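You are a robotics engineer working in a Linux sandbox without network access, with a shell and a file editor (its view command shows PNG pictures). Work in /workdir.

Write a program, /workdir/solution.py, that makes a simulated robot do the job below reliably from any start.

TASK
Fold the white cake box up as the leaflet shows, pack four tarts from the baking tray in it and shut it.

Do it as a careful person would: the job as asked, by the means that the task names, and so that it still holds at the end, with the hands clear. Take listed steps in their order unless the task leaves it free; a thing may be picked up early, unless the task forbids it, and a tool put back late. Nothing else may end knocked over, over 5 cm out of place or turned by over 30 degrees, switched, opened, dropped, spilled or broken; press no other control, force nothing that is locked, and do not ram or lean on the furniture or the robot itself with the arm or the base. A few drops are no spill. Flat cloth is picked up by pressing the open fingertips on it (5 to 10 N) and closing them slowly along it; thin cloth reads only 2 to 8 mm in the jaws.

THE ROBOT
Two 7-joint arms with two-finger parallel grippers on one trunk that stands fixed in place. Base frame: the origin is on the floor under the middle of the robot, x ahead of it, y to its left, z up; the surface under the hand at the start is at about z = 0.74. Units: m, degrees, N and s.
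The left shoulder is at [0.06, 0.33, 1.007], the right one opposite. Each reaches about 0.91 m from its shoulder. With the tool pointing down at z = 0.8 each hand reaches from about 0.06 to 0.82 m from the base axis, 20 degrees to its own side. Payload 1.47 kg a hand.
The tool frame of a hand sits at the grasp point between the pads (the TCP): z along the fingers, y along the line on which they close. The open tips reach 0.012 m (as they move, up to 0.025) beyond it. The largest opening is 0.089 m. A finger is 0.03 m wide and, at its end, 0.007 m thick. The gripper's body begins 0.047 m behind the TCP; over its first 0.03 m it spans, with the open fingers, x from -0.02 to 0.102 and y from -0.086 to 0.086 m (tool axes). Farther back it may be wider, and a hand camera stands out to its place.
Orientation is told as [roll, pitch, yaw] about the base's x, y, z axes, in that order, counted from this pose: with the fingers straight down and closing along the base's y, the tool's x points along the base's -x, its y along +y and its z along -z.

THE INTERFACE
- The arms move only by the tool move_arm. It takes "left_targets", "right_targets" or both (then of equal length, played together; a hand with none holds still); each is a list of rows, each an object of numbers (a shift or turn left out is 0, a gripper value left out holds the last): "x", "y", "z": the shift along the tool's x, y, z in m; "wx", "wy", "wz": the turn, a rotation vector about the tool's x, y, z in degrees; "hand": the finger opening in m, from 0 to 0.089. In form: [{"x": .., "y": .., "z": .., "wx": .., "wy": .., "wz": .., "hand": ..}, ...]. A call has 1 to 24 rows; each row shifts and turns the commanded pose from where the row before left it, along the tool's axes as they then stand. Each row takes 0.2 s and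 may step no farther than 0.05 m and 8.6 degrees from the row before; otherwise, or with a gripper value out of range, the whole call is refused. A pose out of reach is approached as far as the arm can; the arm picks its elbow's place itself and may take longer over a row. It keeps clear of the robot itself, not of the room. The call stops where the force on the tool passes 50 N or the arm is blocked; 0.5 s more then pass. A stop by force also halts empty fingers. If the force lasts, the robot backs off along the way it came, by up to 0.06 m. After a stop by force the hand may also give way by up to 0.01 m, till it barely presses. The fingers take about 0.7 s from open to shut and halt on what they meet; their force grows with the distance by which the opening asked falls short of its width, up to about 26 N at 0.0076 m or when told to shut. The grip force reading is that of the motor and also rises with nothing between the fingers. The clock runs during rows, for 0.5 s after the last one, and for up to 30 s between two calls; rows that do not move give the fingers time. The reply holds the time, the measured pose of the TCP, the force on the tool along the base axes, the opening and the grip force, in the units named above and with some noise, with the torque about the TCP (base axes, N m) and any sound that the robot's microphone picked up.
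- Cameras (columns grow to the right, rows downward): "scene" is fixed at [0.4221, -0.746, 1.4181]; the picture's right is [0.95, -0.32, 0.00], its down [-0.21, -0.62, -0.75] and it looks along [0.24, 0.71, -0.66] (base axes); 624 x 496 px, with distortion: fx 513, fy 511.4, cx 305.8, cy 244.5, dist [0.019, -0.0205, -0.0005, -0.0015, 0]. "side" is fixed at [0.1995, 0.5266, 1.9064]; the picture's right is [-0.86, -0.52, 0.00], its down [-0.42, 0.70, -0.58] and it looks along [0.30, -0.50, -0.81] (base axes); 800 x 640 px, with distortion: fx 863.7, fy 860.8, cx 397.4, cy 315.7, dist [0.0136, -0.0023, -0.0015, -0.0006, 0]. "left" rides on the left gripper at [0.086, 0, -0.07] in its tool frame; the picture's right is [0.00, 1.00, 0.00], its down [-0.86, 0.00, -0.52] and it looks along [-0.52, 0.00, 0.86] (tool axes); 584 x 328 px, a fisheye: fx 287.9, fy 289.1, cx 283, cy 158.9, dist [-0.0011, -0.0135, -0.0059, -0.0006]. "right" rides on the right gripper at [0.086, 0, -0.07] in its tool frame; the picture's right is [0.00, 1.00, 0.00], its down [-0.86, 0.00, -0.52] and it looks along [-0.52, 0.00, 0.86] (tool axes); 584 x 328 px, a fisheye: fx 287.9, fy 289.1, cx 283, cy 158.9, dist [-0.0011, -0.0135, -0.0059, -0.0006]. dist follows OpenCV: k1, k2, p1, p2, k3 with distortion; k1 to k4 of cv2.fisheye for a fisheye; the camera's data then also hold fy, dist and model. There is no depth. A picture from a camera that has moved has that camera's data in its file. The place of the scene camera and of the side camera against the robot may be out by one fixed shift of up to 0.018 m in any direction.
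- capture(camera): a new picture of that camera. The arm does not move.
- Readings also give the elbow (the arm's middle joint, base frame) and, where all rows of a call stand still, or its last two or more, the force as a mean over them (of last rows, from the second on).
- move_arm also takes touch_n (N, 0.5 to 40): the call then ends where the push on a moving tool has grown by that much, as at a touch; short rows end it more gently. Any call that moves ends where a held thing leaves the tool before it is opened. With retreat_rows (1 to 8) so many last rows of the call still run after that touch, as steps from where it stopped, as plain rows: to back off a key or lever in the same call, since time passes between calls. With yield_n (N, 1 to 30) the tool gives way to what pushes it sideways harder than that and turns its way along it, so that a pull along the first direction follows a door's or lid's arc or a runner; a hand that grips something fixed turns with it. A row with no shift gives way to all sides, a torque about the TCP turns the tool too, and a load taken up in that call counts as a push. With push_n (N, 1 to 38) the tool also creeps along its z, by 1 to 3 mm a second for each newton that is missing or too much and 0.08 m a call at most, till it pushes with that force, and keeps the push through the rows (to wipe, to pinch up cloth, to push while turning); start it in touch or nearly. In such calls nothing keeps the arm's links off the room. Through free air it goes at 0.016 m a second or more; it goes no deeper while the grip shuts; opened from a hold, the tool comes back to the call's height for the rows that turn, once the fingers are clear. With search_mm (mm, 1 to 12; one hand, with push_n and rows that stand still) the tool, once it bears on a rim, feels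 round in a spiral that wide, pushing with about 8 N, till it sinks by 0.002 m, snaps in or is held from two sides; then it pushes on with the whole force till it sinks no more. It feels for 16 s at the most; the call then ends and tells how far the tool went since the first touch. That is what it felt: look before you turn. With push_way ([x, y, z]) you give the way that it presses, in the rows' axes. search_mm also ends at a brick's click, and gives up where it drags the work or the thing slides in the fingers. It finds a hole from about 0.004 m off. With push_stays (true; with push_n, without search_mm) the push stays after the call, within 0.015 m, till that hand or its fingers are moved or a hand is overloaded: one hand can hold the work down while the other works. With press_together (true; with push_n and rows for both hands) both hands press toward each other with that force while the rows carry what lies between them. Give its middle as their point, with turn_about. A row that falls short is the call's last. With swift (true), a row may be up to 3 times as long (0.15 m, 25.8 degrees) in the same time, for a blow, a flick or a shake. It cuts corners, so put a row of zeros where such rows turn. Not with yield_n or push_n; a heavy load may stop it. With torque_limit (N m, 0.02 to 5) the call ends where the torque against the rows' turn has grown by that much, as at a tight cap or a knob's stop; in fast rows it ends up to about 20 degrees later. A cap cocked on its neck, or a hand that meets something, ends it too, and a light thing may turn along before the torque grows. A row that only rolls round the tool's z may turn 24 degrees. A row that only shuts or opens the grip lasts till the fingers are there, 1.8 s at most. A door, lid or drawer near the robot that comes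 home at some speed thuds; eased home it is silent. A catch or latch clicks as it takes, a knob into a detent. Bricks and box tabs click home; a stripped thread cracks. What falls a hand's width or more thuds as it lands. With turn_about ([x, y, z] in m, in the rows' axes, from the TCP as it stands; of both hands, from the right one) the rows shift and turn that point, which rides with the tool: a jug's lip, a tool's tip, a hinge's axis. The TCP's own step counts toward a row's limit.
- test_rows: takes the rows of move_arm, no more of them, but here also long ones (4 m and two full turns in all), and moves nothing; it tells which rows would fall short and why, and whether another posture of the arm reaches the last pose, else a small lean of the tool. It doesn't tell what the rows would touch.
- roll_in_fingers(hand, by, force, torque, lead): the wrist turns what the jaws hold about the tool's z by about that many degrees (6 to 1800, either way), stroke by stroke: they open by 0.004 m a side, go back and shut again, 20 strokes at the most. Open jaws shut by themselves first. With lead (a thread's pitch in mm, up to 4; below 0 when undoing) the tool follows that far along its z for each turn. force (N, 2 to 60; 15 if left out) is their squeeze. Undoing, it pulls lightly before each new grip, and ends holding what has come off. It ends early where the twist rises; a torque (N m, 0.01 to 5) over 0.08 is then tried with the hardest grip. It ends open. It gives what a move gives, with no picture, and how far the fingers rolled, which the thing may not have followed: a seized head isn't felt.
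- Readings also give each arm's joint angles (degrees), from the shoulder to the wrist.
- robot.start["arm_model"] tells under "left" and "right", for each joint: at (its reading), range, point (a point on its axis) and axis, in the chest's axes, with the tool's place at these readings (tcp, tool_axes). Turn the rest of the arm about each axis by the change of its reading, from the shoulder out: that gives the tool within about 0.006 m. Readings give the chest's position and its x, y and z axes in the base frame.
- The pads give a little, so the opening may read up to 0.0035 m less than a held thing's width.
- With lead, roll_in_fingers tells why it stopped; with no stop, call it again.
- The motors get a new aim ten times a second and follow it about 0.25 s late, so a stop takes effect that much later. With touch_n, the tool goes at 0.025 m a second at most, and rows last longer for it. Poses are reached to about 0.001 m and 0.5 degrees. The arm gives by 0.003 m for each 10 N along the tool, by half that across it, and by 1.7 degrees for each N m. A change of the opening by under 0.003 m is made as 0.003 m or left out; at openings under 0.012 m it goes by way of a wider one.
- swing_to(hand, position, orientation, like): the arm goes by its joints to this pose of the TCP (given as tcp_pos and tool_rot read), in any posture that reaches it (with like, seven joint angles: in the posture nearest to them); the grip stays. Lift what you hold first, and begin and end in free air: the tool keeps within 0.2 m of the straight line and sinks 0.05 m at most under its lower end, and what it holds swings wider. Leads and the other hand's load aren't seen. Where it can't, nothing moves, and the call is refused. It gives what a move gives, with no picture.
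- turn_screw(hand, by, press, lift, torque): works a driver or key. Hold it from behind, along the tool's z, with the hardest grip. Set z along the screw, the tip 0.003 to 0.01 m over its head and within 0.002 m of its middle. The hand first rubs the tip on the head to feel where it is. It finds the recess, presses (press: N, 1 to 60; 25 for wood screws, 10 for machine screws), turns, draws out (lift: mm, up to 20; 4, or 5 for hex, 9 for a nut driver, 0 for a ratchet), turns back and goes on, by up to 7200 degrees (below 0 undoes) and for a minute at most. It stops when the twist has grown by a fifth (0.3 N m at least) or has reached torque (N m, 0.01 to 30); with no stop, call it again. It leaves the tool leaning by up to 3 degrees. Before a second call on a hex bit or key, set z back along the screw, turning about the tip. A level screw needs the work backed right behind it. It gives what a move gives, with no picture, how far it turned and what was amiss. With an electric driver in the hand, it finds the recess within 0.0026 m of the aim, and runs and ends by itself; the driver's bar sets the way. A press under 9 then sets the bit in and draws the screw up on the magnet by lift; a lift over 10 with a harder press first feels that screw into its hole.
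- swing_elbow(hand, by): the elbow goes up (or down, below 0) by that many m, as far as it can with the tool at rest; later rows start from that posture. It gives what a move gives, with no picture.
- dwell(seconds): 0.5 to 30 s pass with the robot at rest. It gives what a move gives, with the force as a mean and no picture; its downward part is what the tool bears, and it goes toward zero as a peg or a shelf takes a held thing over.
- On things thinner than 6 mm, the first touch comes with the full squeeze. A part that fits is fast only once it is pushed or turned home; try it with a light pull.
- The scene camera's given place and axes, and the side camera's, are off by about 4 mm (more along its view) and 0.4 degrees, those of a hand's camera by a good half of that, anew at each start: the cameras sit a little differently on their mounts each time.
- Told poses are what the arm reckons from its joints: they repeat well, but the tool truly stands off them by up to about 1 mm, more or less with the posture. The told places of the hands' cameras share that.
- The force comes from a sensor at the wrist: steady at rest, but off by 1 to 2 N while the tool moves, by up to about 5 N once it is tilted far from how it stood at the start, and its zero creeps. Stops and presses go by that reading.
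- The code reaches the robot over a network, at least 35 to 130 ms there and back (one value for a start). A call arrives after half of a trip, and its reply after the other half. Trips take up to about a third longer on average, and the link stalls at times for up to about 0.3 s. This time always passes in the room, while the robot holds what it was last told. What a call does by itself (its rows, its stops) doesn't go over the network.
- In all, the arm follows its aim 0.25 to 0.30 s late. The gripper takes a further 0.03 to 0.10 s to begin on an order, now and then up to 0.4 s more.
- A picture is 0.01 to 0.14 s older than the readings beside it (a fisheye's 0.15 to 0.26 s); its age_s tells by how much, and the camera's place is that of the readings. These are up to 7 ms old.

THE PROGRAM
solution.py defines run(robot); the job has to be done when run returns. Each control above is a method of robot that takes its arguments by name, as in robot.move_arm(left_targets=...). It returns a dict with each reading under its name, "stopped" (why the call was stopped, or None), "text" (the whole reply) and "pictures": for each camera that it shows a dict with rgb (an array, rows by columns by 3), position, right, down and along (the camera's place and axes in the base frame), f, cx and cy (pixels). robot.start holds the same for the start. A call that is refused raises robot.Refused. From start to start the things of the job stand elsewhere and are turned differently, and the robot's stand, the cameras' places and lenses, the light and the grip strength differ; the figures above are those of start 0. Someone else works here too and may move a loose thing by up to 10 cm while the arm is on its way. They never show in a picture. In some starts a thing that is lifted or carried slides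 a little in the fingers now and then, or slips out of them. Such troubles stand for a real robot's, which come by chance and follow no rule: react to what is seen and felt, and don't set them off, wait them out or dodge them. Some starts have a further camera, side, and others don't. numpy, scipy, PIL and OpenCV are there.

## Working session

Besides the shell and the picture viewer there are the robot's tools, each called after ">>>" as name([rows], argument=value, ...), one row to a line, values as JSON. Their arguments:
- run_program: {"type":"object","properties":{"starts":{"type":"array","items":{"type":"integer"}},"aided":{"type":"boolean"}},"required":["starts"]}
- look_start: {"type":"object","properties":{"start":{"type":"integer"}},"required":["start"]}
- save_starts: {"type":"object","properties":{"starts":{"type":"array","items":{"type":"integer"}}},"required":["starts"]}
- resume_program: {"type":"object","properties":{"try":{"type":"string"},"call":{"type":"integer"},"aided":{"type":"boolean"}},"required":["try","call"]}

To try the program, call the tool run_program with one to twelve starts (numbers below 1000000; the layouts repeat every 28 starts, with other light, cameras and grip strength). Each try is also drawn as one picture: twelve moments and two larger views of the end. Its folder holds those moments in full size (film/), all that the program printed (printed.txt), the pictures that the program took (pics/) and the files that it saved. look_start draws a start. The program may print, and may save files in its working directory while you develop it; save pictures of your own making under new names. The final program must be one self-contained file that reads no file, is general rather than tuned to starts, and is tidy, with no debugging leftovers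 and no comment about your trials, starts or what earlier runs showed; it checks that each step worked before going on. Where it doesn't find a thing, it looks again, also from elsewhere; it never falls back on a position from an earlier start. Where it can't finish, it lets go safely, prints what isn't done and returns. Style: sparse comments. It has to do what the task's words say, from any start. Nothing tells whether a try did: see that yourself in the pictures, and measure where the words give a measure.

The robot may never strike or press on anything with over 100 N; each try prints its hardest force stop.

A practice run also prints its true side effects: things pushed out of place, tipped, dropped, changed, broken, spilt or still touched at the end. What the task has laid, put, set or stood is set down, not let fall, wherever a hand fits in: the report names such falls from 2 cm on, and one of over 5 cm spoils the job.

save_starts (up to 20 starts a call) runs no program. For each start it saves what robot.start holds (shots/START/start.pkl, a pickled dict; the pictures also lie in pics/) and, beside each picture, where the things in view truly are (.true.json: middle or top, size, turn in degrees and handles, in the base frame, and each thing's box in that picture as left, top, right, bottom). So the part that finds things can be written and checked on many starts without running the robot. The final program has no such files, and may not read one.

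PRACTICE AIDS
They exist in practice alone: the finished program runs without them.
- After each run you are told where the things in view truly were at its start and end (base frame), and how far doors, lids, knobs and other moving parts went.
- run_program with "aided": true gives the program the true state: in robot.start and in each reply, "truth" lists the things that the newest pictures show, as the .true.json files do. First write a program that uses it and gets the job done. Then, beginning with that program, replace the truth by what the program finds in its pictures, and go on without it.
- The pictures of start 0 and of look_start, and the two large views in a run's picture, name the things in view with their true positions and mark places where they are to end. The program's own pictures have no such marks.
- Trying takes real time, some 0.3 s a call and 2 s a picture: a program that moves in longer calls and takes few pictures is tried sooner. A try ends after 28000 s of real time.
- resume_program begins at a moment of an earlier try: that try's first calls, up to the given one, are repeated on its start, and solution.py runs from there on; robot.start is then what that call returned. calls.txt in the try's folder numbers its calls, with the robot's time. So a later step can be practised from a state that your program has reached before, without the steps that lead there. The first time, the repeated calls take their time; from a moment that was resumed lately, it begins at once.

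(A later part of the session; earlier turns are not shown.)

>>> run_program(starts=[33,2014,2015,2016,2017,2018,2019,2020,2021,2022,2023,2024], aided=true)

```text
start 33: the program ran to its end; ended at 690 s after 428 calls; force stops 0; side effects: none; picture: runs/057_start33/film.png
truly, at the start (base frame, m): white cake box middle [0.655, -0.297, 0.739], turned -173.0 degrees; tart middle [0.76, 0.067, 0.755], turned 63.0 degrees; white cake box inside top [0.655, -0.299, 0.741], turned -173.0 degrees; tart middle [0.685, 0.019, 0.755], turned 23.0 degrees; tart middle [0.712, 0.143, 0.755], turned -17.0 degrees; tart middle [0.636, 0.094, 0.755], turned -57.0 degrees; white cake box right front ear middle [0.539, -0.201, 0.739], turned to -0.0 degrees (shut 90.0, open 0.0); white cake box right side middle [0.552, -0.31, 0.739], turned to 0.0 degrees (shut 90.0, open 0.0); white cake box wall top middle [0.638, -0.165, 0.739], turned to -0.0 degrees (shut 90.0, open 0.0); white cake box inner wall middle [0.635, -0.141, 0.739], turned to 0.0 degrees (shut 90.0, open 0.0); white cake box front wall middle [0.641, -0.19, 0.739], turned to -0.0 degrees (shut 90.0, open 0.0); baking tray middle [0.698, 0.081, 0.742], turned -57.0 degrees; yellow napkin middle [0.715, 0.337, 0.754], its own corners [[0.603, 0.39, 0.742], [0.632, 0.301, 0.739], [0.764, 0.236, 0.741], [0.751, 0.392, 0.742]], 33% lying open; white cake box right back ear middle [0.566, -0.417, 0.739], turned to 0.0 degrees (shut 90.0, open 0.0); white cake box left front ear middle [0.743, -0.175, 0.739], turned to -0.0 degrees (shut 90.0, open 0.0)
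truly, at the end (base frame, m): white cake box middle [0.456, -0.104, 0.739], turned 180.0 degrees; tart middle [0.423, -0.14, 0.754], turned -58.0 degrees; white cake box inside top [0.456, -0.106, 0.741], turned 180.0 degrees; tart middle [0.489, -0.14, 0.754], turned 82.0 degrees; tart middle [0.423, -0.073, 0.754], turned -18.0 degrees; tart middle [0.488, -0.073, 0.754], turned 122.0 degrees; white cake box wall top middle [0.457, -0.021, 0.783], turned to 90.6 degrees (shut 90.0, open 0.0); white cake box lid middle [0.456, -0.111, 0.782], turned to 93.3 degrees (shut 90.0, open 0.0); white cake box lid flap middle [0.456, -0.029, 0.764], turned to 86.2 degrees (shut 90.0, open 0.0); white cake box back wall middle [0.455, -0.192, 0.761], turned to 87.1 degrees (shut 90.0, open 0.0); white cake box front wall middle [0.457, -0.017, 0.761], turned to 89.3 degrees (shut 90.0, open 0.0); white cake box inner wall middle [0.457, -0.025, 0.761], turned to 88.4 degrees (shut 90.0, open 0.0); white cake box right back ear middle [0.398, -0.187, 0.761], turned to 89.3 degrees (shut 90.0, open 0.0); white cake box left back ear middle [0.513, -0.188, 0.761], turned to 89.3 degrees (shut 90.0, open 0.0); white cake box left front ear middle [0.511, -0.021, 0.761], turned to 89.5 degrees (shut 90.0, open 0.0); white cake box right front ear middle [0.402, -0.021, 0.761], turned to 89.5 degrees (shut 90.0, open 0.0)
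truly, parts that move: white cake box right front ear turns from 90 (shut) to 0 (open) degrees: -0 at the start, -5.2 to 145 on the way, 89.5 at the end; white cake box right side turns from 90 (shut) to 0 (open) degrees: 0 at the start, 0 to 137.1 on the way, 89.7 at the end; white cake box wall top turns from 90 (shut) to 0 (open) degrees: -0 at the start, -0 to 98.8 on the way, 90.6 at the end; white cake box inner wall turns from 90 (shut) to 0 (open) degrees: 0 at the start, 0 to 107.9 on the way, 88.4 at the end; white cake box front wall turns from 90 (shut) to 0 (open) degrees: -0 at the start, -0 to 90.6 on the way, 89.3 at the end; white cake box right back ear turns from 90 (shut) to 0 (open) degrees: 0 at the start, -5.2 to 170.4 on the way, 89.3 at the end; white cake box left front ear turns from 90 (shut) to 0 (open) degrees: -0 at the start, -0.7 to 144.6 on the way, 89.5 at the end; white cake box back wall turns from 90 (shut) to 0 (open) degrees: -0 at the start, -1.9 to 90.6 on the way, 87.1 at the end

start 2014: the program ran to its end; ended at 668 s after 415 calls; force stops 0; side effects: none; picture: runs/057_start2014/film.png
truly, at the start (base frame, m): white cake box middle [0.613, -0.1, 0.742], turned -173.0 degrees; tart middle [0.596, 0.184, 0.757], turned -4.0 degrees; white cake box inside top [0.613, -0.102, 0.743], turned -173.0 degrees; tart middle [0.586, 0.273, 0.757], turned -84.0 degrees; tart middle [0.685, 0.193, 0.757], turned 36.0 degrees; tart middle [0.675, 0.283, 0.757], turned -44.0 degrees; white cake box right side middle [0.511, -0.112, 0.742], turned to 0.0 degrees (shut 90.0, open 0.0); white cake box right front ear middle [0.498, -0.002, 0.742], turned to -0.0 degrees (shut 90.0, open 0.0); white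 cake box right back ear middle [0.523, -0.219, 0.742], turned to 0.0 degrees (shut 90.0, open 0.0); white cake box front wall middle [0.601, 0.008, 0.742], turned to -0.0 degrees (shut 90.0, open 0.0); white cake box back wall middle [0.626, -0.208, 0.742], turned to -0.0 degrees (shut 90.0, open 0.0); white cake box wall top middle [0.598, 0.032, 0.742], turned to -0.0 degrees (shut 90.0, open 0.0); white cake box right lid wing middle [0.545, -0.323, 0.742], turned to 0.0 degrees (shut 90.0, open 0.0); white cake box inner wall middle [0.595, 0.057, 0.742], turned to 0.0 degrees (shut 90.0, open 0.0); yellow napkin middle [0.588, 0.513, 0.756], its own corners [[0.472, 0.558, 0.744], [0.508, 0.471, 0.741], [0.644, 0.417, 0.743], [0.619, 0.571, 0.744]], 33% lying open; white cake box left side middle [0.716, -0.088, 0.742], turned to 0.0 degrees (shut 90.0, open 0.0)
truly, at the end (base frame, m): white cake box middle [0.457, -0.104, 0.742], turned 180.0 degrees; tart middle [0.424, -0.138, 0.756], turned -6.0 degrees; white cake box inside top [0.457, -0.106, 0.743], turned 180.0 degrees; tart middle [0.491, -0.139, 0.756], turned 37.0 degrees; tart middle [0.426, -0.071, 0.756], turned -84.0 degrees; tart middle [0.491, -0.073, 0.756], turned -44.0 degrees; white cake box wall top middle [0.457, -0.02, 0.785], turned to 88.8 degrees (shut 90.0, open 0.0); white cake box lid middle [0.457, -0.111, 0.784], turned to 93.1 degrees (shut 90.0, open 0.0); white cake box lid flap middle [0.457, -0.029, 0.767], turned to 86.3 degrees (shut 90.0, open 0.0); white cake box back wall middle [0.456, -0.192, 0.763], turned to 87.1 degrees (shut 90.0, open 0.0); white cake box front wall middle [0.457, -0.017, 0.763], turned to 89.3 degrees (shut 90.0, open 0.0); white cake box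 inner wall middle [0.457, -0.024, 0.764], turned to 90.3 degrees (shut 90.0, open 0.0); white cake box left back ear middle [0.514, -0.188, 0.763], turned to 89.3 degrees (shut 90.0, open 0.0); white cake box right back ear middle [0.399, -0.187, 0.763], turned to 89.3 degrees (shut 90.0, open 0.0); white cake box left front ear middle [0.512, -0.021, 0.764], turned to 89.5 degrees (shut 90.0, open 0.0); white cake box right front ear middle [0.403, -0.02, 0.764], turned to 89.5 degrees (shut 90.0, open 0.0)
truly, parts that move: white cake box right side turns from 90 (shut) to 0 (open) degrees: 0 at the start, 0 to 137.9 on the way, 89.1 at the end; white cake box right front ear turns from 90 (shut) to 0 (open) degrees: -0 at the start, -6.8 to 146 on the way, 89.5 at the end; white cake box right back ear turns from 90 (shut) to 0 (open) degrees: 0 at the start, -6.8 to 171.1 on the way, 89.3 at the end; white cake box front wall turns from 90 (shut) to 0 (open) degrees: -0 at the start, -0 to 90.6 on the way, 89.3 at the end; white cake box back wall turns from 90 (shut) to 0 (open) degrees: -0 at the start, -1.9 to 90.6 on the way, 87.1 at the end; white cake box wall top turns from 90 (shut) to 0 (open) degrees: -0 at the start, -0 to 98.5 on the way, 88.8 at the end; white cake box right lid wing turns from 90 (shut) to 0 (open) degrees: 0 at the start, 0 to 172 on the way, 91.7 at the end; white cake box inner wall turns from 90 (shut) to 0 (open) degrees: 0 at the start, 0 to 107.8 on the way, 90.3 at the end

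start 2015: the program ran to its end; ended at 698 s after 438 calls; force stops 0; side effects: none; picture: runs/057_start2015/film.png
truly, at the start (base frame, m): white cake box middle [0.674, -0.151, 0.736], turned 143.0 degrees; tart middle [0.734, 0.278, 0.752], turned -171.0 degrees; white cake box inside top [0.673, -0.152, 0.738], turned 143.0 degrees; tart middle [0.648, 0.249, 0.752], turned -131.0 degrees; tart middle [0.763, 0.193, 0.752], turned 109.0 degrees; tart middle [0.678, 0.163, 0.752], turned 149.0 degrees; white cake box right back ear middle [0.527, -0.175, 0.736], turned to 0.0 degrees (shut 90.0, open 0.0); white cake box right lid wing middle [0.47, -0.265, 0.736], turned to 0.0 degrees (shut 90.0, open 0.0); white cake box right side middle [0.592, -0.089, 0.736], turned to 0.0 degrees (shut 90.0, open 0.0); white cake box back wall middle [0.609, -0.237, 0.736], turned to -0.0 degrees (shut 90.0, open 0.0); white cake box lid middle [0.546, -0.319, 0.736], turned to 0.0 degrees (shut 90.0, open 0.0); baking tray middle [0.706, 0.221, 0.739], turned 109.0 degrees; white cake box lid flap middle [0.487, -0.398, 0.736], turned to 0.0 degrees (shut 90.0, open 0.0); white cake box right front ear middle [0.658, -0.001, 0.736], turned to -0.0 degrees (shut 90.0, open 0.0); white cake box left lid wing middle [0.619, -0.378, 0.736], turned to 0.0 degrees (shut 90.0, open 0.0); white cake box left back ear middle [0.691, -0.299, 0.736], turned to 0.0 degrees (shut 90.0, open 0.0)
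truly, at the end (base frame, m): white cake box middle [0.456, -0.105, 0.736], turned 180.0 degrees; tart middle [0.423, -0.14, 0.751], turned 148.0 degrees; white cake box inside top [0.456, -0.107, 0.738], turned 180.0 degrees; tart middle [0.489, -0.14, 0.751], turned -135.0 degrees; tart middle [0.423, -0.074, 0.751], turned 169.0 degrees; tart middle [0.487, -0.074, 0.751], turned -171.0 degrees; white cake box wall top middle [0.456, -0.022, 0.779], turned to 88.8 degrees (shut 90.0, open 0.0); white cake box lid middle [0.456, -0.113, 0.779], turned to 93.2 degrees (shut 90.0, open 0.0); white cake box back wall middle [0.456, -0.193, 0.758], turned to 87.1 degrees (shut 90.0, open 0.0); white cake box lid flap middle [0.456, -0.03, 0.761], turned to 86.2 degrees (shut 90.0, open 0.0); white cake box front wall middle [0.456, -0.019, 0.758], turned to 89.3 degrees (shut 90.0, open 0.0); white cake box inner wall middle [0.456, -0.026, 0.758], turned to 90.3 degrees (shut 90.0, open 0.0); white cake box left back ear middle [0.513, -0.189, 0.758], turned to 89.3 degrees (shut 90.0, open 0.0); white cake box right back ear middle [0.398, -0.189, 0.758], turned to 89.3 degrees (shut 90.0, open 0.0); white cake box left front ear middle [0.511, -0.022, 0.758], turned to 89.5 degrees (shut 90.0, open 0.0); white cake box right front ear middle [0.401, -0.022, 0.758], turned to 89.5 degrees (shut 90.0, open 0.0)
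truly, parts that move: white cake box right back ear turns from 90 (shut) to 0 (open) degrees: 0 at the start, -6 to 170.1 on the way, 89.3 at the end; white cake box right lid wing turns from 90 (shut) to 0 (open) degrees: 0 at the start, 0 to 172 on the way, 91 at the end; white cake box right side turns from 90 (shut) to 0 (open) degrees: 0 at the start, 0 to 137.3 on the way, 89.1 at the end; white cake box back wall turns from 90 (shut) to 0 (open) degrees: -0 at the start, -2.3 to 90.6 on the way, 87.1 at the end; white cake box lid turns from 90 (shut) to 0 (open) degrees: 0 at the start, -0.9 to 93.2 on the way, 93.2 at the end; white cake box lid flap turns from 90 (shut) to 0 (open) degrees: 0 at the start, -15.3 to 109.3 on the way, 86.2 at the end; white cake box right front ear turns from 90 (shut) to 0 (open) degrees: -0 at the start, -6 to 146.1 on the way, 89.5 at the end; white cake box left lid wing turns from 90 (shut) to 0 (open) degrees: 0 at the start, 0 to 172 on the way, 91.5 at the end

start 2016: the program ran to its end; ended at 727 s after 440 calls; force stops 0; side effects: none; picture: runs/057_start2016/film.png
truly, at the start (base frame, m): white cake box middle [0.651, -0.235, 0.732], turned 91.0 degrees; tart middle [0.603, 0.118, 0.747], turned 143.0 degrees; white cake box inside top [0.649, -0.235, 0.733], turned 91.0 degrees; tart middle [0.691, 0.137, 0.747], turned 103.0 degrees; tart middle [0.584, 0.206, 0.747], turned -137.0 degrees; tart middle [0.671, 0.225, 0.747], turned -177.0 degrees; white cake box right lid wing middle [0.435, -0.146, 0.732], turned to 0.0 degrees (shut 90.0, open 0.0); white cake box lid middle [0.44, -0.24, 0.732], turned to 0.0 degrees (shut 90.0, open 0.0); white cake box right back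 ear middle [0.541, -0.135, 0.732], turned to 0.0 degrees (shut 90.0, open 0.0); white cake box lid flap middle [0.341, -0.242, 0.732], turned to 0.0 degrees (shut 90.0, open 0.0); white cake box back wall middle [0.543, -0.237, 0.732], turned to -0.0 degrees (shut 90.0, open 0.0); white cake box left lid wing middle [0.439, -0.333, 0.732], turned to 0.0 degrees (shut 90.0, open 0.0); white cake box left back ear middle [0.546, -0.34, 0.732], turned to 0.0 degrees (shut 90.0, open 0.0); white cake box right side middle [0.648, -0.132, 0.732], turned to 0.0 degrees (shut 90.0, open 0.0); baking tray middle [0.637, 0.171, 0.734], turned 103.0 degrees; white cake box left side middle [0.653, -0.338, 0.732], turned to 0.0 degrees (shut 90.0, open 0.0)
truly, at the end (base frame, m): white cake box middle [0.458, -0.105, 0.732], turned 180.0 degrees; tart middle [0.426, -0.14, 0.746], turned 144.0 degrees; white cake box inside top [0.458, -0.107, 0.733], turned 180.0 degrees; tart middle [0.493, -0.14, 0.746], turned -135.0 degrees; tart middle [0.427, -0.073, 0.746], turned 102.0 degrees; tart middle [0.491, -0.073, 0.746], turned -179.0 degrees; white cake box wall top middle [0.458, -0.022, 0.775], turned to 86.5 degrees (shut 90.0, open 0.0); white cake box lid middle [0.458, -0.112, 0.773], turned to 93.7 degrees (shut 90.0, open 0.0); white cake box back wall middle [0.457, -0.193, 0.753], turned to 87.1 degrees (shut 90.0, open 0.0); white cake box lid flap middle [0.458, -0.03, 0.755], turned to 85.8 degrees (shut 90.0, open 0.0); white cake box front wall middle [0.458, -0.018, 0.753], turned to 89.3 degrees (shut 90.0, open 0.0); white cake box inner wall middle [0.458, -0.026, 0.754], turned to 92.5 degrees (shut 90.0, open 0.0); white cake box left back ear middle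 [0.515, -0.189, 0.753], turned to 89.4 degrees (shut 90.0, open 0.0); white cake box right back ear middle [0.4, -0.189, 0.753], turned to 89.4 degrees (shut 90.0, open 0.0); white cake box left front ear middle [0.512, -0.022, 0.754], turned to 89.5 degrees (shut 90.0, open 0.0); white cake box right front ear middle [0.403, -0.022, 0.754], turned to 89.5 degrees (shut 90.0, open 0.0)
truly, parts that move: white cake box right lid wing turns from 90 (shut) to 0 (open) degrees: 0 at the start, -0.2 to 172 on the way, 92.1 at the end; white cake box lid turns from 90 (shut) to 0 (open) degrees: 0 at the start, -1.8 to 93.7 on the way, 93.7 at the end; white cake box right back ear turns from 90 (shut) to 0 (open) degrees: 0 at the start, -4.2 to 170.4 on the way, 89.4 at the end; white cake box lid flap turns from 90 (shut) to 0 (open) degrees: 0 at the start, -13 to 109.4 on the way, 85.8 at the end; white cake box back wall turns from 90 (shut) to 0 (open) degrees: -0 at the start, -2 to 90.6 on the way, 87.1 at the end; white cake box left lid wing turns from 90 (shut) to 0 (open) degrees: 0 at the start, 0 to 172 on the way, 91.9 at the end; white cake box left back ear turns from 90 (shut) to 0 (open) degrees: 0 at the start, -1.4 to 168.5 on the way, 89.4 at the end; white cake box right side turns from 90 (shut) to 0 (open) degrees: 0 at the start, 0 to 136.7 on the way, 89 at the end

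start 2017: the program ran to its end; ended at 652 s after 425 calls; force stops 0; side effects: none; picture: runs/057_start2017/film.png
truly, at the start (base frame, m): white cake box middle [0.605, -0.146, 0.733], turned -170.0 degrees; tart middle [0.59, 0.113, 0.748], turned 62.0 degrees; white cake box inside top [0.606, -0.148, 0.734], turned -170.0 degrees; tart middle [0.633, 0.193, 0.748], turned 142.0 degrees; tart middle [0.511, 0.156, 0.748], turned 102.0 degrees; tart middle [0.554, 0.235, 0.748], turned -178.0 degrees; white cake box right side middle [0.504, -0.164, 0.733], turned to 0.0 degrees (shut 90.0, open 0.0); baking tray middle [0.572, 0.174, 0.735], turned 62.0 degrees; white cake box right back ear middle [0.523, -0.27, 0.733], turned to 0.0 degrees (shut 90.0, open 0.0); white cake box right front ear middle [0.485, -0.055, 0.733], turned to -0.0 degrees (shut 90.0, open 0.0); white cake box inner wall middle [0.578, 0.009, 0.733], turned to 0.0 degrees (shut 90.0, open 0.0); white cake box back wall middle [0.624, -0.253, 0.733], turned to -0.0 degrees (shut 90.0, open 0.0); white cake box wall top middle [0.582, -0.015, 0.733], turned to -0.0 degrees (shut 90.0, open 0.0); white cake box front wall middle [0.586, -0.039, 0.733], turned to -0.0 degrees (shut 90.0, open 0.0); white cake box right lid wing middle [0.551, -0.373, 0.733], turned to 0.0 degrees (shut 90.0, open 0.0); white cake box lid middle [0.642, -0.354, 0.733], turned to 0.0 degrees (shut 90.0, open 0.0)
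truly, at the end (base frame, m): white cake box middle [0.454, -0.103, 0.733], turned -180.0 degrees; tart middle [0.422, -0.138, 0.747], turned 102.0 degrees; white cake box inside top [0.454, -0.104, 0.734], turned -180.0 degrees; tart middle [0.487, -0.139, 0.747], turned 62.0 degrees; tart middle [0.422, -0.073, 0.747], turned -178.0 degrees; tart middle [0.488, -0.072, 0.747], turned 145.0 degrees; white cake box wall top middle [0.454, -0.019, 0.776], turned to 88.4 degrees (shut 90.0, open 0.0); white cake box lid middle [0.454, -0.11, 0.776], turned to 93.1 degrees (shut 90.0, open 0.0); white cake box lid flap middle [0.454, -0.027, 0.758], turned to 86.3 degrees (shut 90.0, open 0.0); white cake box back wall middle [0.454, -0.19, 0.754], turned to 87.1 degrees (shut 90.0, open 0.0); white cake box front wall middle [0.454, -0.016, 0.754], turned to 89.3 degrees (shut 90.0, open 0.0); white cake box inner wall middle [0.454, -0.023, 0.755], turned to 90.7 degrees (shut 90.0, open 0.0); white cake box left front ear middle [0.508, -0.019, 0.755], turned to 89.5 degrees (shut 90.0, open 0.0); white cake box left back ear middle [0.511, -0.186, 0.755], turned to 89.3 degrees (shut 90.0, open 0.0); white cake box right front ear middle [0.399, -0.019, 0.755], turned to 89.5 degrees (shut 90.0, open 0.0); white cake box right back ear middle [0.396, -0.186, 0.755], turned to 89.3 degrees (shut 90.0, open 0.0)
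truly, parts that move: white cake box right side turns from 90 (shut) to 0 (open) degrees: 0 at the start, 0 to 136.9 on the way, 89 at the end; white cake box right back ear turns from 90 (shut) to 0 (open) degrees: 0 at the start, -4.9 to 170.3 on the way, 89.3 at the end; white cake box right front ear turns from 90 (shut) to 0 (open) degrees: -0 at the start, -4.9 to 145.6 on the way, 89.5 at the end; white cake box inner wall turns from 90 (shut) to 0 (open) degrees: 0 at the start, 0 to 108.6 on the way, 90.7 at the end; white cake box back wall turns from 90 (shut) to 0 (open) degrees: -0 at the start, -2 to 90.6 on the way, 87.1 at the end; white cake box wall top turns from 90 (shut) to 0 (open) degrees: -0 at the start, -0 to 99.1 on the way, 88.4 at the end; white cake box front wall turns from 90 (shut) to 0 (open) degrees: -0 at the start, -0 to 90.6 on the way, 89.3 at the end; white cake box right lid wing turns from 90 (shut) to 0 (open) degrees: 0 at the start, -0.2 to 172 on the way, 90.6 at the end

start 2018: the program ran to its end; ended at 689 s after 433 calls; force stops 1, the hardest at 50 N; side effects: none; picture: runs/057_start2018/film.png
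truly, at the start (base frame, m): white cake box middle [0.663, -0.231, 0.743], turned -172.0 degrees; tart middle [0.633, 0.087, 0.759], turned 152.0 degrees; white cake box inside top [0.663, -0.233, 0.745], turned -172.0 degrees; tart middle [0.684, 0.204, 0.759], turned -168.0 degrees; tart middle [0.717, 0.12, 0.759], turned 112.0 degrees; tart middle [0.6, 0.171, 0.759], turned -128.0 degrees; white cake box right front ear middle [0.545, -0.137, 0.743], turned to -0.0 degrees (shut 90.0, open 0.0); white cake box right side middle [0.561, -0.246, 0.743], turned to 0.0 degrees (shut 90.0, open 0.0); white cake box front wall middle [0.647, -0.124, 0.743], turned to -0.0 degrees (shut 90.0, open 0.0); white cake box wall top middle [0.643, -0.099, 0.743], turned to -0.0 degrees (shut 90.0, open 0.0); white cake box inner wall middle [0.64, -0.075, 0.743], turned to 0.0 degrees (shut 90.0, open 0.0); white cake box right back ear middle [0.577, -0.352, 0.743], turned to 0.0 degrees (shut 90.0, open 0.0); baking tray middle [0.658, 0.146, 0.746], turned 112.0 degrees; white cake box back wall middle [0.679, -0.338, 0.743], turned to -0.0 degrees (shut 90.0, open 0.0); white cake box left front ear middle [0.749, -0.107, 0.743], turned to -0.0 degrees (shut 90.0, open 0.0); white cake box left side middle [0.765, -0.216, 0.743], turned to 0.0 degrees (shut 90.0, open 0.0)
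truly, at the end (base frame, m): white cake box middle [0.456, -0.104, 0.743], turned 180.0 degrees; tart middle [0.423, -0.138, 0.758], turned 150.0 degrees; white cake box inside top [0.456, -0.105, 0.745], turned 180.0 degrees; tart middle [0.49, -0.139, 0.758], turned -130.0 degrees; tart middle [0.422, -0.073, 0.758], turned 111.0 degrees; tart middle [0.489, -0.073, 0.758], turned -167.0 degrees; white cake box wall top middle [0.457, -0.02, 0.786], turned to 88.5 degrees (shut 90.0, open 0.0); white cake box lid middle [0.456, -0.111, 0.786], turned to 93.2 degrees (shut 90.0, open 0.0); white cake box lid flap middle [0.456, -0.028, 0.768], turned to 86.3 degrees (shut 90.0, open 0.0); white cake box front wall middle [0.457, -0.017, 0.765], turned to 89.3 degrees (shut 90.0, open 0.0); white cake box back wall middle [0.456, -0.191, 0.765], turned to 87.1 degrees (shut 90.0, open 0.0); white cake box inner wall middle [0.457, -0.024, 0.765], turned to 90.5 degrees (shut 90.0, open 0.0); white cake box left front ear middle [0.511, -0.02, 0.765], turned to 89.5 degrees (shut 90.0, open 0.0); white cake box right front ear middle [0.402, -0.02, 0.765], turned to 89.5 degrees (shut 90.0, open 0.0); white cake box left back ear middle [0.513, -0.187, 0.765], turned to 89.3 degrees (shut 90.0, open 0.0); white cake box right back ear middle [0.398, -0.187, 0.765], turned to 89.3 degrees (shut 90.0, open 0.0)
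truly, parts that move: white cake box right front ear turns from 90 (shut) to 0 (open) degrees: -0 at the start, -6.4 to 145.9 on the way, 89.5 at the end; white cake box right side turns from 90 (shut) to 0 (open) degrees: 0 at the start, 0 to 137.7 on the way, 89 at the end; white cake box front wall turns from 90 (shut) to 0 (open) degrees: -0 at the start, -0 to 90.6 on the way, 89.3 at the end; white cake box wall top turns from 90 (shut) to 0 (open) degrees: -0 at the start, -0 to 98.2 on the way, 88.5 at the end; white cake box inner wall turns from 90 (shut) to 0 (open) degrees: 0 at the start, 0 to 108.1 on the way, 90.5 at the end; white cake box right back ear turns from 90 (shut) to 0 (open) degrees: 0 at the start, -6.4 to 169.8 on the way, 89.3 at the end; white cake box back wall turns from 90 (shut) to 0 (open) degrees: -0 at the start, -2.1 to 90.6 on the way, 87.1 at the end; white cake box left front ear turns from 90 (shut) to 0 (open) degrees: -0 at the start, -0.5 to 144.3 on the way, 89.5 at the end

start 2019: the program ran to its end; ended at 713 s after 426 calls; force stops 0; side effects: none; picture: runs/057_start2019/film.png
truly, at the start (base frame, m): white cake box middle [0.623, -0.069, 0.734], turned -179.0 degrees; tart middle [0.56, 0.241, 0.75], turned -6.0 degrees; white cake box inside top [0.623, -0.07, 0.736], turned -179.0 degrees; tart middle [0.658, 0.322, 0.75], turned 114.0 degrees; tart middle [0.569, 0.331, 0.75], turned 34.0 degrees; tart middle [0.649, 0.232, 0.75], turned 74.0 degrees; baking tray middle [0.609, 0.281, 0.737], turned -6.0 degrees; yellow napkin middle [0.612, 0.559, 0.748], its own corners [[0.494, 0.598, 0.737], [0.535, 0.513, 0.733], [0.674, 0.466, 0.736], [0.641, 0.619, 0.737]], 33%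 lying open; white cake box right side middle [0.52, -0.071, 0.734], turned to 0.0 degrees (shut 90.0, open 0.0); white cake box right front ear middle [0.518, 0.04, 0.734], turned to -0.0 degrees (shut 90.0, open 0.0); white cake box right back ear middle [0.522, -0.178, 0.734], turned to 0.0 degrees (shut 90.0, open 0.0); white cake box front wall middle [0.621, 0.04, 0.734], turned to -0.0 degrees (shut 90.0, open 0.0); white cake box wall top middle [0.621, 0.064, 0.734], turned to -0.0 degrees (shut 90.0, open 0.0); white cake box inner wall middle [0.62, 0.089, 0.734], turned to 0.0 degrees (shut 90.0, open 0.0); white cake box back wall middle [0.625, -0.177, 0.734], turned to -0.0 degrees (shut 90.0, open 0.0); white cake box right lid wing middle [0.534, -0.285, 0.734], turned to 0.0 degrees (shut 90.0, open 0.0)
truly, at the end (base frame, m): white cake box middle [0.456, -0.105, 0.734], turned 180.0 degrees; tart middle [0.423, -0.141, 0.749], turned -6.0 degrees; white cake box inside top [0.456, -0.107, 0.736], turned 180.0 degrees; tart middle [0.489, -0.139, 0.749], turned 73.0 degrees; tart middle [0.489, -0.074, 0.749], turned 118.0 degrees; white cake box wall top middle [0.456, -0.022, 0.777], turned to 88.0 degrees (shut 90.0, open 0.0); white cake box lid middle [0.456, -0.112, 0.777], turned to 93.1 degrees (shut 90.0, open 0.0); white cake box lid flap middle [0.456, -0.03, 0.76], turned to 86.3 degrees (shut 90.0, open 0.0); white cake box back wall middle [0.455, -0.193, 0.756], turned to 87.1 degrees (shut 90.0, open 0.0); white cake box front wall middle [0.456, -0.018, 0.756], turned to 89.3 degrees (shut 90.0, open 0.0); white cake box inner wall middle [0.456, -0.026, 0.756], turned to 91.1 degrees (shut 90.0, open 0.0); white cake box right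 back ear middle [0.398, -0.189, 0.756], turned to 89.3 degrees (shut 90.0, open 0.0); white cake box left back ear middle [0.513, -0.189, 0.756], turned to 89.3 degrees (shut 90.0, open 0.0); white cake box right front ear middle [0.401, -0.022, 0.756], turned to 89.5 degrees (shut 90.0, open 0.0); white cake box left front ear middle [0.511, -0.022, 0.756], turned to 89.5 degrees (shut 90.0, open 0.0); white cake box right lid wing middle [0.379, -0.109, 0.76], turned to 91.5 degrees (shut 90.0, open 0.0)
truly, parts that move: white cake box right side turns from 90 (shut) to 0 (open) degrees: 0 at the start, 0 to 136.9 on the way, 89 at the end; white cake box right front ear turns from 90 (shut) to 0 (open) degrees: -0 at the start, -5.1 to 145.2 on the way, 89.5 at the end; white cake box right back ear turns from 90 (shut) to 0 (open) degrees: 0 at the start, -5 to 170 on the way, 89.3 at the end; white cake box front wall turns from 90 (shut) to 0 (open) degrees: -0 at the start, -0 to 90.6 on the way, 89.3 at the end; white cake box wall top turns from 90 (shut) to 0 (open) degrees: -0 at the start, -0 to 98.2 on the way, 88 at the end; white cake box inner wall turns from 90 (shut) to 0 (open) degrees: 0 at the start, 0 to 108.9 on the way, 91.1 at the end; white cake box back wall turns from 90 (shut) to 0 (open) degrees: -0 at the start, -1.8 to 90.6 on the way, 87.1 at the end; white cake box right lid wing turns from 90 (shut) to 0 (open) degrees: 0 at the start, -0.2 to 172 on the way, 91.5 at the end

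start 2020: the program ran to its end; ended at 692 s after 416 calls; force stops 0; side effects: none; picture: runs/057_start2020/film.png
truly, at the start (base frame, m): white cake box middle [0.671, -0.179, 0.732], turned -173.0 degrees; tart middle [0.586, 0.157, 0.747], turned -100.0 degrees; white cake box inside top [0.671, -0.18, 0.733], turned -173.0 degrees; tart middle [0.654, 0.099, 0.747], turned 180.0 degrees; tart middle [0.713, 0.167, 0.747], turned 140.0 degrees; tart middle [0.644, 0.226, 0.747], turned -140.0 degrees; white cake box right side middle [0.569, -0.192, 0.732], turned to 0.0 degrees (shut 90.0, open 0.0); white cake box right back ear middle [0.583, -0.298, 0.732], turned to 0.0 degrees (shut 90.0, open 0.0); white cake box back wall middle [0.685, -0.286, 0.732], turned to -0.0 degrees (shut 90.0, open 0.0); white cake box right front ear middle [0.555, -0.082, 0.732], turned to -0.0 degrees (shut 90.0, open 0.0); white cake box front wall middle [0.658, -0.071, 0.732], turned to -0.0 degrees (shut 90.0, open 0.0); white cake box left side middle [0.774, -0.166, 0.732], turned to 0.0 degrees (shut 90.0, open 0.0); white cake box wall top middle [0.655, -0.047, 0.732], turned to -0.0 degrees (shut 90.0, open 0.0); white cake box left back ear middle [0.787, -0.273, 0.732], turned to 0.0 degrees (shut 90.0, open 0.0); white cake box inner wall middle [0.652, -0.022, 0.732], turned to 0.0 degrees (shut 90.0, open 0.0); white cake box right lid wing middle [0.605, -0.403, 0.732], turned to 0.0 degrees (shut 90.0, open 0.0)
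truly, at the end (base frame, m): white cake box middle [0.456, -0.104, 0.732], turned 180.0 degrees; tart middle [0.422, -0.14, 0.746], turned -101.0 degrees; white cake box inside top [0.456, -0.106, 0.733], turned 180.0 degrees; tart middle [0.489, -0.14, 0.746], turned 178.0 degrees; tart middle [0.422, -0.073, 0.746], turned -140.0 degrees; tart middle [0.489, -0.073, 0.746], turned 140.0 degrees; white cake box wall top middle [0.456, -0.021, 0.775], turned to 88.3 degrees (shut 90.0, open 0.0); white cake box lid middle [0.456, -0.111, 0.775], turned to 93.1 degrees (shut 90.0, open 0.0); white cake box lid flap middle [0.456, -0.029, 0.757], turned to 86.3 degrees (shut 90.0, open 0.0); white cake box back wall middle [0.456, -0.192, 0.754], turned to 87.1 degrees (shut 90.0, open 0.0); white cake box front wall middle [0.456, -0.017, 0.754], turned to 89.3 degrees (shut 90.0, open 0.0); white cake box inner wall middle [0.456, -0.025, 0.754], turned to 90.8 degrees (shut 90.0, open 0.0); white cake box left back ear middle [0.513, -0.188, 0.754], turned to 89.3 degrees (shut 90.0, open 0.0); white cake box right back ear middle [0.398, -0.188, 0.754], turned to 89.3 degrees (shut 90.0, open 0.0); white cake box left front ear middle [0.511, -0.021, 0.754], turned to 89.5 degrees (shut 90.0, open 0.0); white cake box right front ear middle [0.401, -0.021, 0.754], turned to 89.5 degrees (shut 90.0, open 0.0)
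truly, parts that move: white cake box right side turns from 90 (shut) to 0 (open) degrees: 0 at the start, 0 to 137.5 on the way, 89 at the end; white cake box right back ear turns from 90 (shut) to 0 (open) degrees: 0 at the start, -6 to 169.8 on the way, 89.3 at the end; white cake box back wall turns from 90 (shut) to 0 (open) degrees: -0 at the start, -1.9 to 90.6 on the way, 87.1 at the end; white cake box right front ear turns from 90 (shut) to 0 (open) degrees: -0 at the start, -6.1 to 145.8 on the way, 89.5 at the end; white cake box front wall turns from 90 (shut) to 0 (open) degrees: -0 at the start, -0 to 90.6 on the way, 89.3 at the end; white cake box left side turns from 90 (shut) to 0 (open) degrees: 0 at the start, 0 to 134.6 on the way, 89 at the end; white cake box wall top turns from 90 (shut) to 0 (open) degrees: -0 at the start, -0 to 98.4 on the way, 88.3 at the end; white cake box left back ear turns from 90 (shut) to 0 (open) degrees: 0 at the start, -0.9 to 168.6 on the way, 89.3 at the end

start 2021: the program ran to its end; ended at 676 s after 437 calls; force stops 0; side effects: none; picture: runs/057_start2021/film.png
truly, at the start (base frame, m): white cake box middle [0.655, -0.297, 0.732], turned -173.0 degrees; tart middle [0.76, 0.067, 0.747], turned 63.0 degrees; white cake box inside top [0.655, -0.299, 0.733], turned -173.0 degrees; tart middle [0.685, 0.019, 0.747], turned 23.0 degrees; tart middle [0.712, 0.143, 0.747], turned -17.0 degrees; tart middle [0.636, 0.094, 0.747], turned -57.0 degrees; white cake box right side middle [0.552, -0.31, 0.732], turned to 0.0 degrees (shut 90.0, open 0.0); white cake box right front ear middle [0.539, -0.201, 0.732], turned to -0.0 degrees (shut 90.0, open 0.0); white cake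 box right back ear middle [0.566, -0.417, 0.732], turned to 0.0 degrees (shut 90.0, open 0.0); white cake box front wall middle [0.641, -0.19, 0.732], turned to -0.0 degrees (shut 90.0, open 0.0); white cake box wall top middle [0.638, -0.165, 0.732], turned to -0.0 degrees (shut 90.0, open 0.0); white cake box back wall middle [0.668, -0.405, 0.732], turned to -0.0 degrees (shut 90.0, open 0.0); white cake box inner wall middle [0.635, -0.141, 0.732], turned to 0.0 degrees (shut 90.0, open 0.0); white cake box right lid wing middle [0.589, -0.521, 0.732], turned to 0.0 degrees (shut 90.0, open 0.0); white cake box left side middle [0.757, -0.284, 0.732], turned to 0.0 degrees (shut 90.0, open 0.0); white cake box left front ear middle [0.743, -0.175, 0.732], turned to -0.0 degrees (shut 90.0, open 0.0)
truly, at the end (base frame, m): white cake box middle [0.456, -0.105, 0.732], turned 179.0 degrees; white cake box inside top [0.456, -0.107, 0.733], turned 179.0 degrees; tart middle [0.489, -0.14, 0.746], turned 21.0 degrees; tart middle [0.489, -0.074, 0.746], turned 121.0 degrees; white cake box wall top middle [0.457, -0.022, 0.775], turned to 88.2 degrees (shut 90.0, open 0.0); white cake box lid middle [0.456, -0.112, 0.775], turned to 93.2 degrees (shut 90.0, open 0.0); white cake box lid flap middle [0.457, -0.03, 0.757], turned to 86.2 degrees (shut 90.0, open 0.0); white cake box back wall middle [0.455, -0.193, 0.754], turned to 87.1 degrees (shut 90.0, open 0.0); white cake box front wall middle [0.457, -0.018, 0.754], turned to 89.3 degrees (shut 90.0, open 0.0); white cake box inner wall middle [0.457, -0.026, 0.754], turned to 90.9 degrees (shut 90.0, open 0.0); white cake box left back ear middle [0.512, -0.19, 0.754], turned to 89.3 degrees (shut 90.0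, open 0.0); white cake box right back ear middle [0.398, -0.188, 0.754], turned to 89.3 degrees (shut 90.0, open 0.0); white cake box right front ear middle [0.402, -0.021, 0.754], turned to 89.5 degrees (shut 90.0, open 0.0); white cake box left front ear middle [0.512, -0.023, 0.754], turned to 89.5 degrees (shut 90.0, open 0.0); white cake box left lid wing middle [0.533, -0.111, 0.758], turned to 90.4 degrees (shut 90.0, open 0.0); white cake box right lid wing middle [0.379, -0.109, 0.758], turned to 90.5 degrees (shut 90.0, open 0.0)
truly, parts that move: white cake box right side turns from 90 (shut) to 0 (open) degrees: 0 at the start, 0 to 137.6 on the way, 89.1 at the end; white cake box right front ear turns from 90 (shut) to 0 (open) degrees: -0 at the start, -6.3 to 146 on the way, 89.5 at the end; white cake box right back ear turns from 90 (shut) to 0 (open) degrees: 0 at the start, -6.3 to 171.3 on the way, 89.3 at the end; white cake box front wall turns from 90 (shut) to 0 (open) degrees: -0 at the start, -0 to 90.6 on the way, 89.3 at the end; white cake box wall top turns from 90 (shut) to 0 (open) degrees: -0 at the start, -0 to 99.1 on the way, 88.2 at the end; white cake box back wall turns from 90 (shut) to 0 (open) degrees: -0 at the start, -2 to 90.6 on the way, 87.1 at the end; white cake box inner wall turns from 90 (shut) to 0 (open) degrees: 0 at the start, 0 to 108 on the way, 90.9 at the end; white cake box right lid wing turns from 90 (shut) to 0 (open) degrees: 0 at the start, 0 to 172 on the way, 90.5 at the end

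start 2022: the program ran to its end; ended at 661 s after 424 calls; force stops 0; side effects: none; picture: runs/057_start2022/film.png
truly, at the start (base frame, m): white cake box middle [0.596, -0.144, 0.734], turned 143.0 degrees; tart middle [0.66, 0.187, 0.75], turned 174.0 degrees; white cake box inside top [0.595, -0.145, 0.736], turned 143.0 degrees; tart middle [0.57, 0.18, 0.75], turned -146.0 degrees; tart middle [0.577, 0.091, 0.75], turned 134.0 degrees; tart middle [0.667, 0.097, 0.75], turned 94.0 degrees; baking tray middle [0.619, 0.139, 0.737], turned 94.0 degrees; white cake box right back ear middle [0.449, -0.167, 0.734], turned to 0.0 degrees (shut 90.0, open 0.0); white cake box right lid wing middle [0.393, -0.258, 0.734], turned to 0.0 degrees (shut 90.0, open 0.0); white cake box back wall middle [0.531, -0.23, 0.734], turned to -0.0 degrees (shut 90.0, open 0.0); white cake box lid middle [0.469, -0.312, 0.734], turned to 0.0 degrees (shut 90.0, open 0.0); white cake box right side middle [0.514, -0.082, 0.734], turned to 0.0 degrees (shut 90.0, open 0.0); white cake box right front ear middle [0.581, 0.006, 0.734], turned to -0.0 degrees (shut 90.0, open 0.0); white cake box left back ear middle [0.613, -0.292, 0.734], turned to 0.0 degrees (shut 90.0, open 0.0); white cake box lid flap middle [0.409, -0.391, 0.734], turned to 0.0 degrees (shut 90.0, open 0.0); white cake box left lid wing middle [0.542, -0.371, 0.734], turned to 0.0 degrees (shut 90.0, open 0.0)
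truly, at the end (base frame, m): white cake box middle [0.456, -0.104, 0.734], turned -180.0 degrees; tart middle [0.424, -0.14, 0.749], turned 135.0 degrees; white cake box inside top [0.456, -0.106, 0.736], turned -180.0 degrees; tart middle [0.491, -0.139, 0.749], turned -145.0 degrees; tart middle [0.425, -0.074, 0.749], turned 95.0 degrees; tart middle [0.491, -0.073, 0.749], turned 174.0 degrees; white cake box wall top middle [0.456, -0.021, 0.778], turned to 88.4 degrees (shut 90.0, open 0.0); white cake box lid middle [0.456, -0.111, 0.777], turned to 93.2 degrees (shut 90.0, open 0.0); white cake box lid flap middle [0.456, -0.029, 0.76], turned to 86.3 degrees (shut 90.0, open 0.0); white cake box back wall middle [0.456, -0.192, 0.756], turned to 87.1 degrees (shut 90.0, open 0.0); white cake box front wall middle [0.456, -0.017, 0.756], turned to 89.3 degrees (shut 90.0, open 0.0); white cake box inner wall middle [0.456, -0.024, 0.757], turned to 90.6 degrees (shut 90.0, open 0.0); white cake box left back ear middle [0.514, -0.187, 0.756], turned to 89.3 degrees (shut 90.0, open 0.0); white cake box right back ear middle [0.399, -0.188, 0.756], turned to 89.3 degrees (shut 90.0, open 0.0); white cake box left front ear middle [0.51, -0.021, 0.756], turned to 89.5 degrees (shut 90.0, open 0.0); white cake box right front ear middle [0.401, -0.021, 0.756], turned to 89.5 degrees (shut 90.0, open 0.0)
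truly, parts that move: white cake box right back ear turns from 90 (shut) to 0 (open) degrees: 0 at the start, -6.3 to 170.3 on the way, 89.3 at the end; white cake box right lid wing turns from 90 (shut) to 0 (open) degrees: 0 at the start, -0.1 to 172 on the way, 91.7 at the end; white cake box back wall turns from 90 (shut) to 0 (open) degrees: -0 at the start, -2 to 90.6 on the way, 87.1 at the end; white cake box lid turns from 90 (shut) to 0 (open) degrees: 0 at the start, -1.9 to 93.2 on the way, 93.2 at the end; white cake box right side turns from 90 (shut) to 0 (open) degrees: 0 at the start, 0 to 137.6 on the way, 89.1 at the end; white cake box right front ear turns from 90 (shut) to 0 (open) degrees: -0 at the start, -6.4 to 144.7 on the way, 89.5 at the end; white cake box left back ear turns from 90 (shut) to 0 (open) degrees: 0 at the start, -1 to 170.6 on the way, 89.3 at the end; white cake box lid flap turns from 90 (shut) to 0 (open) degrees: 0 at the start, -18.8 to 109.3 on the way, 86.3 at the end

start 2023: the program ran to its end; ended at 643 s after 414 calls; force stops 0; side effects: none; picture: runs/057_start2023/film.png
truly, at the start (base frame, m): white cake box middle [0.649, -0.133, 0.746], turned -179.0 degrees; tart middle [0.674, 0.23, 0.761], turned -68.0 degrees; white cake box inside top [0.649, -0.134, 0.747], turned -179.0 degrees; tart middle [0.646, 0.144, 0.761], turned 12.0 degrees; tart middle [0.56, 0.173, 0.761], turned -28.0 degrees; tart middle [0.589, 0.258, 0.761], turned -108.0 degrees; white cake box right side middle [0.546, -0.134, 0.746], turned to 0.0 degrees (shut 90.0, open 0.0); white cake box right back ear middle [0.547, -0.241, 0.746], turned to 0.0 degrees (shut 90.0, open 0.0); white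 cake box right front ear middle [0.544, -0.024, 0.746], turned to -0.0 degrees (shut 90.0, open 0.0); white cake box right lid wing middle [0.558, -0.348, 0.746], turned to 0.0 degrees (shut 90.0, open 0.0); white cake box back wall middle [0.65, -0.241, 0.746], turned to -0.0 degrees (shut 90.0, open 0.0); white cake box front wall middle [0.647, -0.024, 0.746], turned to -0.0 degrees (shut 90.0, open 0.0); baking tray middle [0.617, 0.201, 0.748], turned -108.0 degrees; white cake box wall top middle [0.647, 0.001, 0.746], turned to -0.0 degrees (shut 90.0, open 0.0); white cake box inner wall middle [0.647, 0.025, 0.746], turned to 0.0 degrees (shut 90.0, open 0.0); white cake box lid middle [0.652, -0.344, 0.746], turned to 0.0 degrees (shut 90.0, open 0.0)
truly, at the end (base frame, m): white cake box middle [0.456, -0.104, 0.746], turned 180.0 degrees; tart middle [0.424, -0.137, 0.76], turned -30.0 degrees; white cake box inside top [0.456, -0.105, 0.747], turned 180.0 degrees; tart middle [0.489, -0.139, 0.76], turned 12.0 degrees; tart middle [0.423, -0.072, 0.76], turned -109.0 degrees; tart middle [0.49, -0.072, 0.76], turned -68.0 degrees; white cake box wall top middle [0.457, -0.02, 0.789], turned to 87.1 degrees (shut 90.0, open 0.0); white cake box lid middle [0.456, -0.111, 0.788], turned to 93.0 degrees (shut 90.0, open 0.0); white cake box lid flap middle [0.457, -0.028, 0.771], turned to 86.4 degrees (shut 90.0, open 0.0); white cake box back wall middle [0.456, -0.191, 0.767], turned to 87.1 degrees (shut 90.0, open 0.0); white cake box front wall middle [0.457, -0.017, 0.767], turned to 89.3 degrees (shut 90.0, open 0.0); white cake box inner wall middle [0.457, -0.024, 0.768], turned to 92.0 degrees (shut 90.0, open 0.0); white cake box right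 back ear middle [0.398, -0.187, 0.767], turned to 89.3 degrees (shut 90.0, open 0.0); white cake box left back ear middle [0.513, -0.187, 0.767], turned to 89.3 degrees (shut 90.0, open 0.0); white cake box right front ear middle [0.402, -0.02, 0.768], turned to 89.5 degrees (shut 90.0, open 0.0); white cake box left front ear middle [0.511, -0.02, 0.768], turned to 89.5 degrees (shut 90.0, open 0.0)
truly, parts that move: white cake box right side turns from 90 (shut) to 0 (open) degrees: 0 at the start, 0 to 136.8 on the way, 89 at the end; white cake box right back ear turns from 90 (shut) to 0 (open) degrees: 0 at the start, -4.6 to 171.2 on the way, 89.3 at the end; white cake box right front ear turns from 90 (shut) to 0 (open) degrees: -0 at the start, -4.6 to 146.3 on the way, 89.5 at the end; white cake box right lid wing turns from 90 (shut) to 0 (open) degrees: 0 at the start, 0 to 172 on the way, 91.1 at the end; white cake box back wall turns from 90 (shut) to 0 (open) degrees: -0 at the start, -2 to 90.6 on the way, 87.1 at the end; white cake box front wall turns from 90 (shut) to 0 (open) degrees: -0 at the start, -0 to 91.2 on the way, 89.3 at the end; white cake box wall top turns from 90 (shut) to 0 (open) degrees: -0 at the start, -0 to 89.3 on the way, 87.1 at the end; white cake box inner wall turns from 90 (shut) to 0 (open) degrees: 0 at the start, 0 to 109 on the way, 92 at the end

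start 2024: the program ran to its end; ended at 675 s after 425 calls; force stops 0; side effects: none; picture: runs/057_start2024/film.png
truly, at the start (base frame, m): white cake box middle [0.599, -0.191, 0.736], turned 173.0 degrees; tart middle [0.658, 0.114, 0.751], turned -130.0 degrees; white cake box inside top [0.599, -0.193, 0.737], turned 173.0 degrees; tart middle [0.569, 0.099, 0.751], turned -50.0 degrees; tart middle [0.643, 0.203, 0.751], turned -170.0 degrees; tart middle [0.554, 0.188, 0.751], turned -90.0 degrees; white cake box right side middle [0.497, -0.178, 0.736], turned to 0.0 degrees (shut 90.0, open 0.0); white cake box right front ear middle [0.511, -0.069, 0.736], turned to -0.0 degrees (shut 90.0, open 0.0); white cake box right back ear middle [0.483, -0.285, 0.736], turned to 0.0 degrees (shut 90.0, open 0.0); white cake box front wall middle [0.613, -0.084, 0.736], turned to -0.0 degrees (shut 90.0, open 0.0); white cake box wall top middle [0.616, -0.059, 0.736], turned to -0.0 degrees (shut 90.0, open 0.0); white cake box back wall middle [0.585, -0.299, 0.736], turned to -0.0 degrees (shut 90.0, open 0.0); white cake box inner wall middle [0.619, -0.035, 0.736], turned to 0.0 degrees (shut 90.0, open 0.0); white cake box left side middle [0.701, -0.205, 0.736], turned to 0.0 degrees (shut 90.0, open 0.0); baking tray middle [0.606, 0.151, 0.738], turned -170.0 degrees; white cake box left front ear middle [0.715, -0.095, 0.736], turned to -0.0 degrees (shut 90.0, open 0.0)
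truly, at the end (base frame, m): white cake box middle [0.456, -0.101, 0.736], turned 180.0 degrees; tart middle [0.421, -0.136, 0.75], turned -51.0 degrees; white cake box inside top [0.456, -0.103, 0.737], turned 180.0 degrees; tart middle [0.488, -0.136, 0.75], turned -90.0 degrees; tart middle [0.419, -0.07, 0.75], turned -132.0 degrees; tart middle [0.487, -0.07, 0.75], turned -168.0 degrees; white cake box wall top middle [0.456, -0.018, 0.779], turned to 87.9 degrees (shut 90.0, open 0.0); white cake box lid middle [0.455, -0.108, 0.779], turned to 93.0 degrees (shut 90.0, open 0.0); white cake box lid flap middle [0.456, -0.026, 0.762], turned to 86.4 degrees (shut 90.0, open 0.0); white cake box back wall middle [0.455, -0.189, 0.758], turned to 87.1 degrees (shut 90.0, open 0.0); white cake box front wall middle [0.456, -0.014, 0.758], turned to 89.3 degrees (shut 90.0, open 0.0); white cake box inner wall middle [0.456, -0.021, 0.758], turned to 91.1 degrees (shut 90.0, open 0.0); white cake box right front ear middle [0.401, -0.018, 0.758], turned to 89.5 degrees (shut 90.0, open 0.0); white cake box right back ear middle [0.398, -0.185, 0.758], turned to 89.3 degrees (shut 90.0, open 0.0); white cake box left front ear middle [0.51, -0.018, 0.758], turned to 89.5 degrees (shut 90.0, open 0.0); white cake box left back ear middle [0.513, -0.185, 0.758], turned to 89.3 degrees (shut 90.0, open 0.0)
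truly, parts that move: white cake box right side turns from 90 (shut) to 0 (open) degrees: 0 at the start, 0 to 136.8 on the way, 89 at the end; white cake box right front ear turns from 90 (shut) to 0 (open) degrees: -0 at the start, -4.9 to 146.5 on the way, 89.5 at the end; white cake box right back ear turns from 90 (shut) to 0 (open) degrees: 0 at the start, -4.9 to 171.1 on the way, 89.3 at the end; white cake box front wall turns from 90 (shut) to 0 (open) degrees: -0 at the start, -0 to 90.6 on the way, 89.3 at the end; white cake box wall top turns from 90 (shut) to 0 (open) degrees: -0 at the start, -0 to 98.4 on the way, 87.9 at the end; white cake box back wall turns from 90 (shut) to 0 (open) degrees: -0 at the start, -2 to 90.6 on the way, 87.1 at the end; white cake box inner wall turns from 90 (shut) to 0 (open) degrees: 0 at the start, 0 to 109.2 on the way, 91.1 at the end; white cake box left side turns from 90 (shut) to 0 (open) degrees: 0 at the start, 0 to 134.8 on the way, 89 at the end
```

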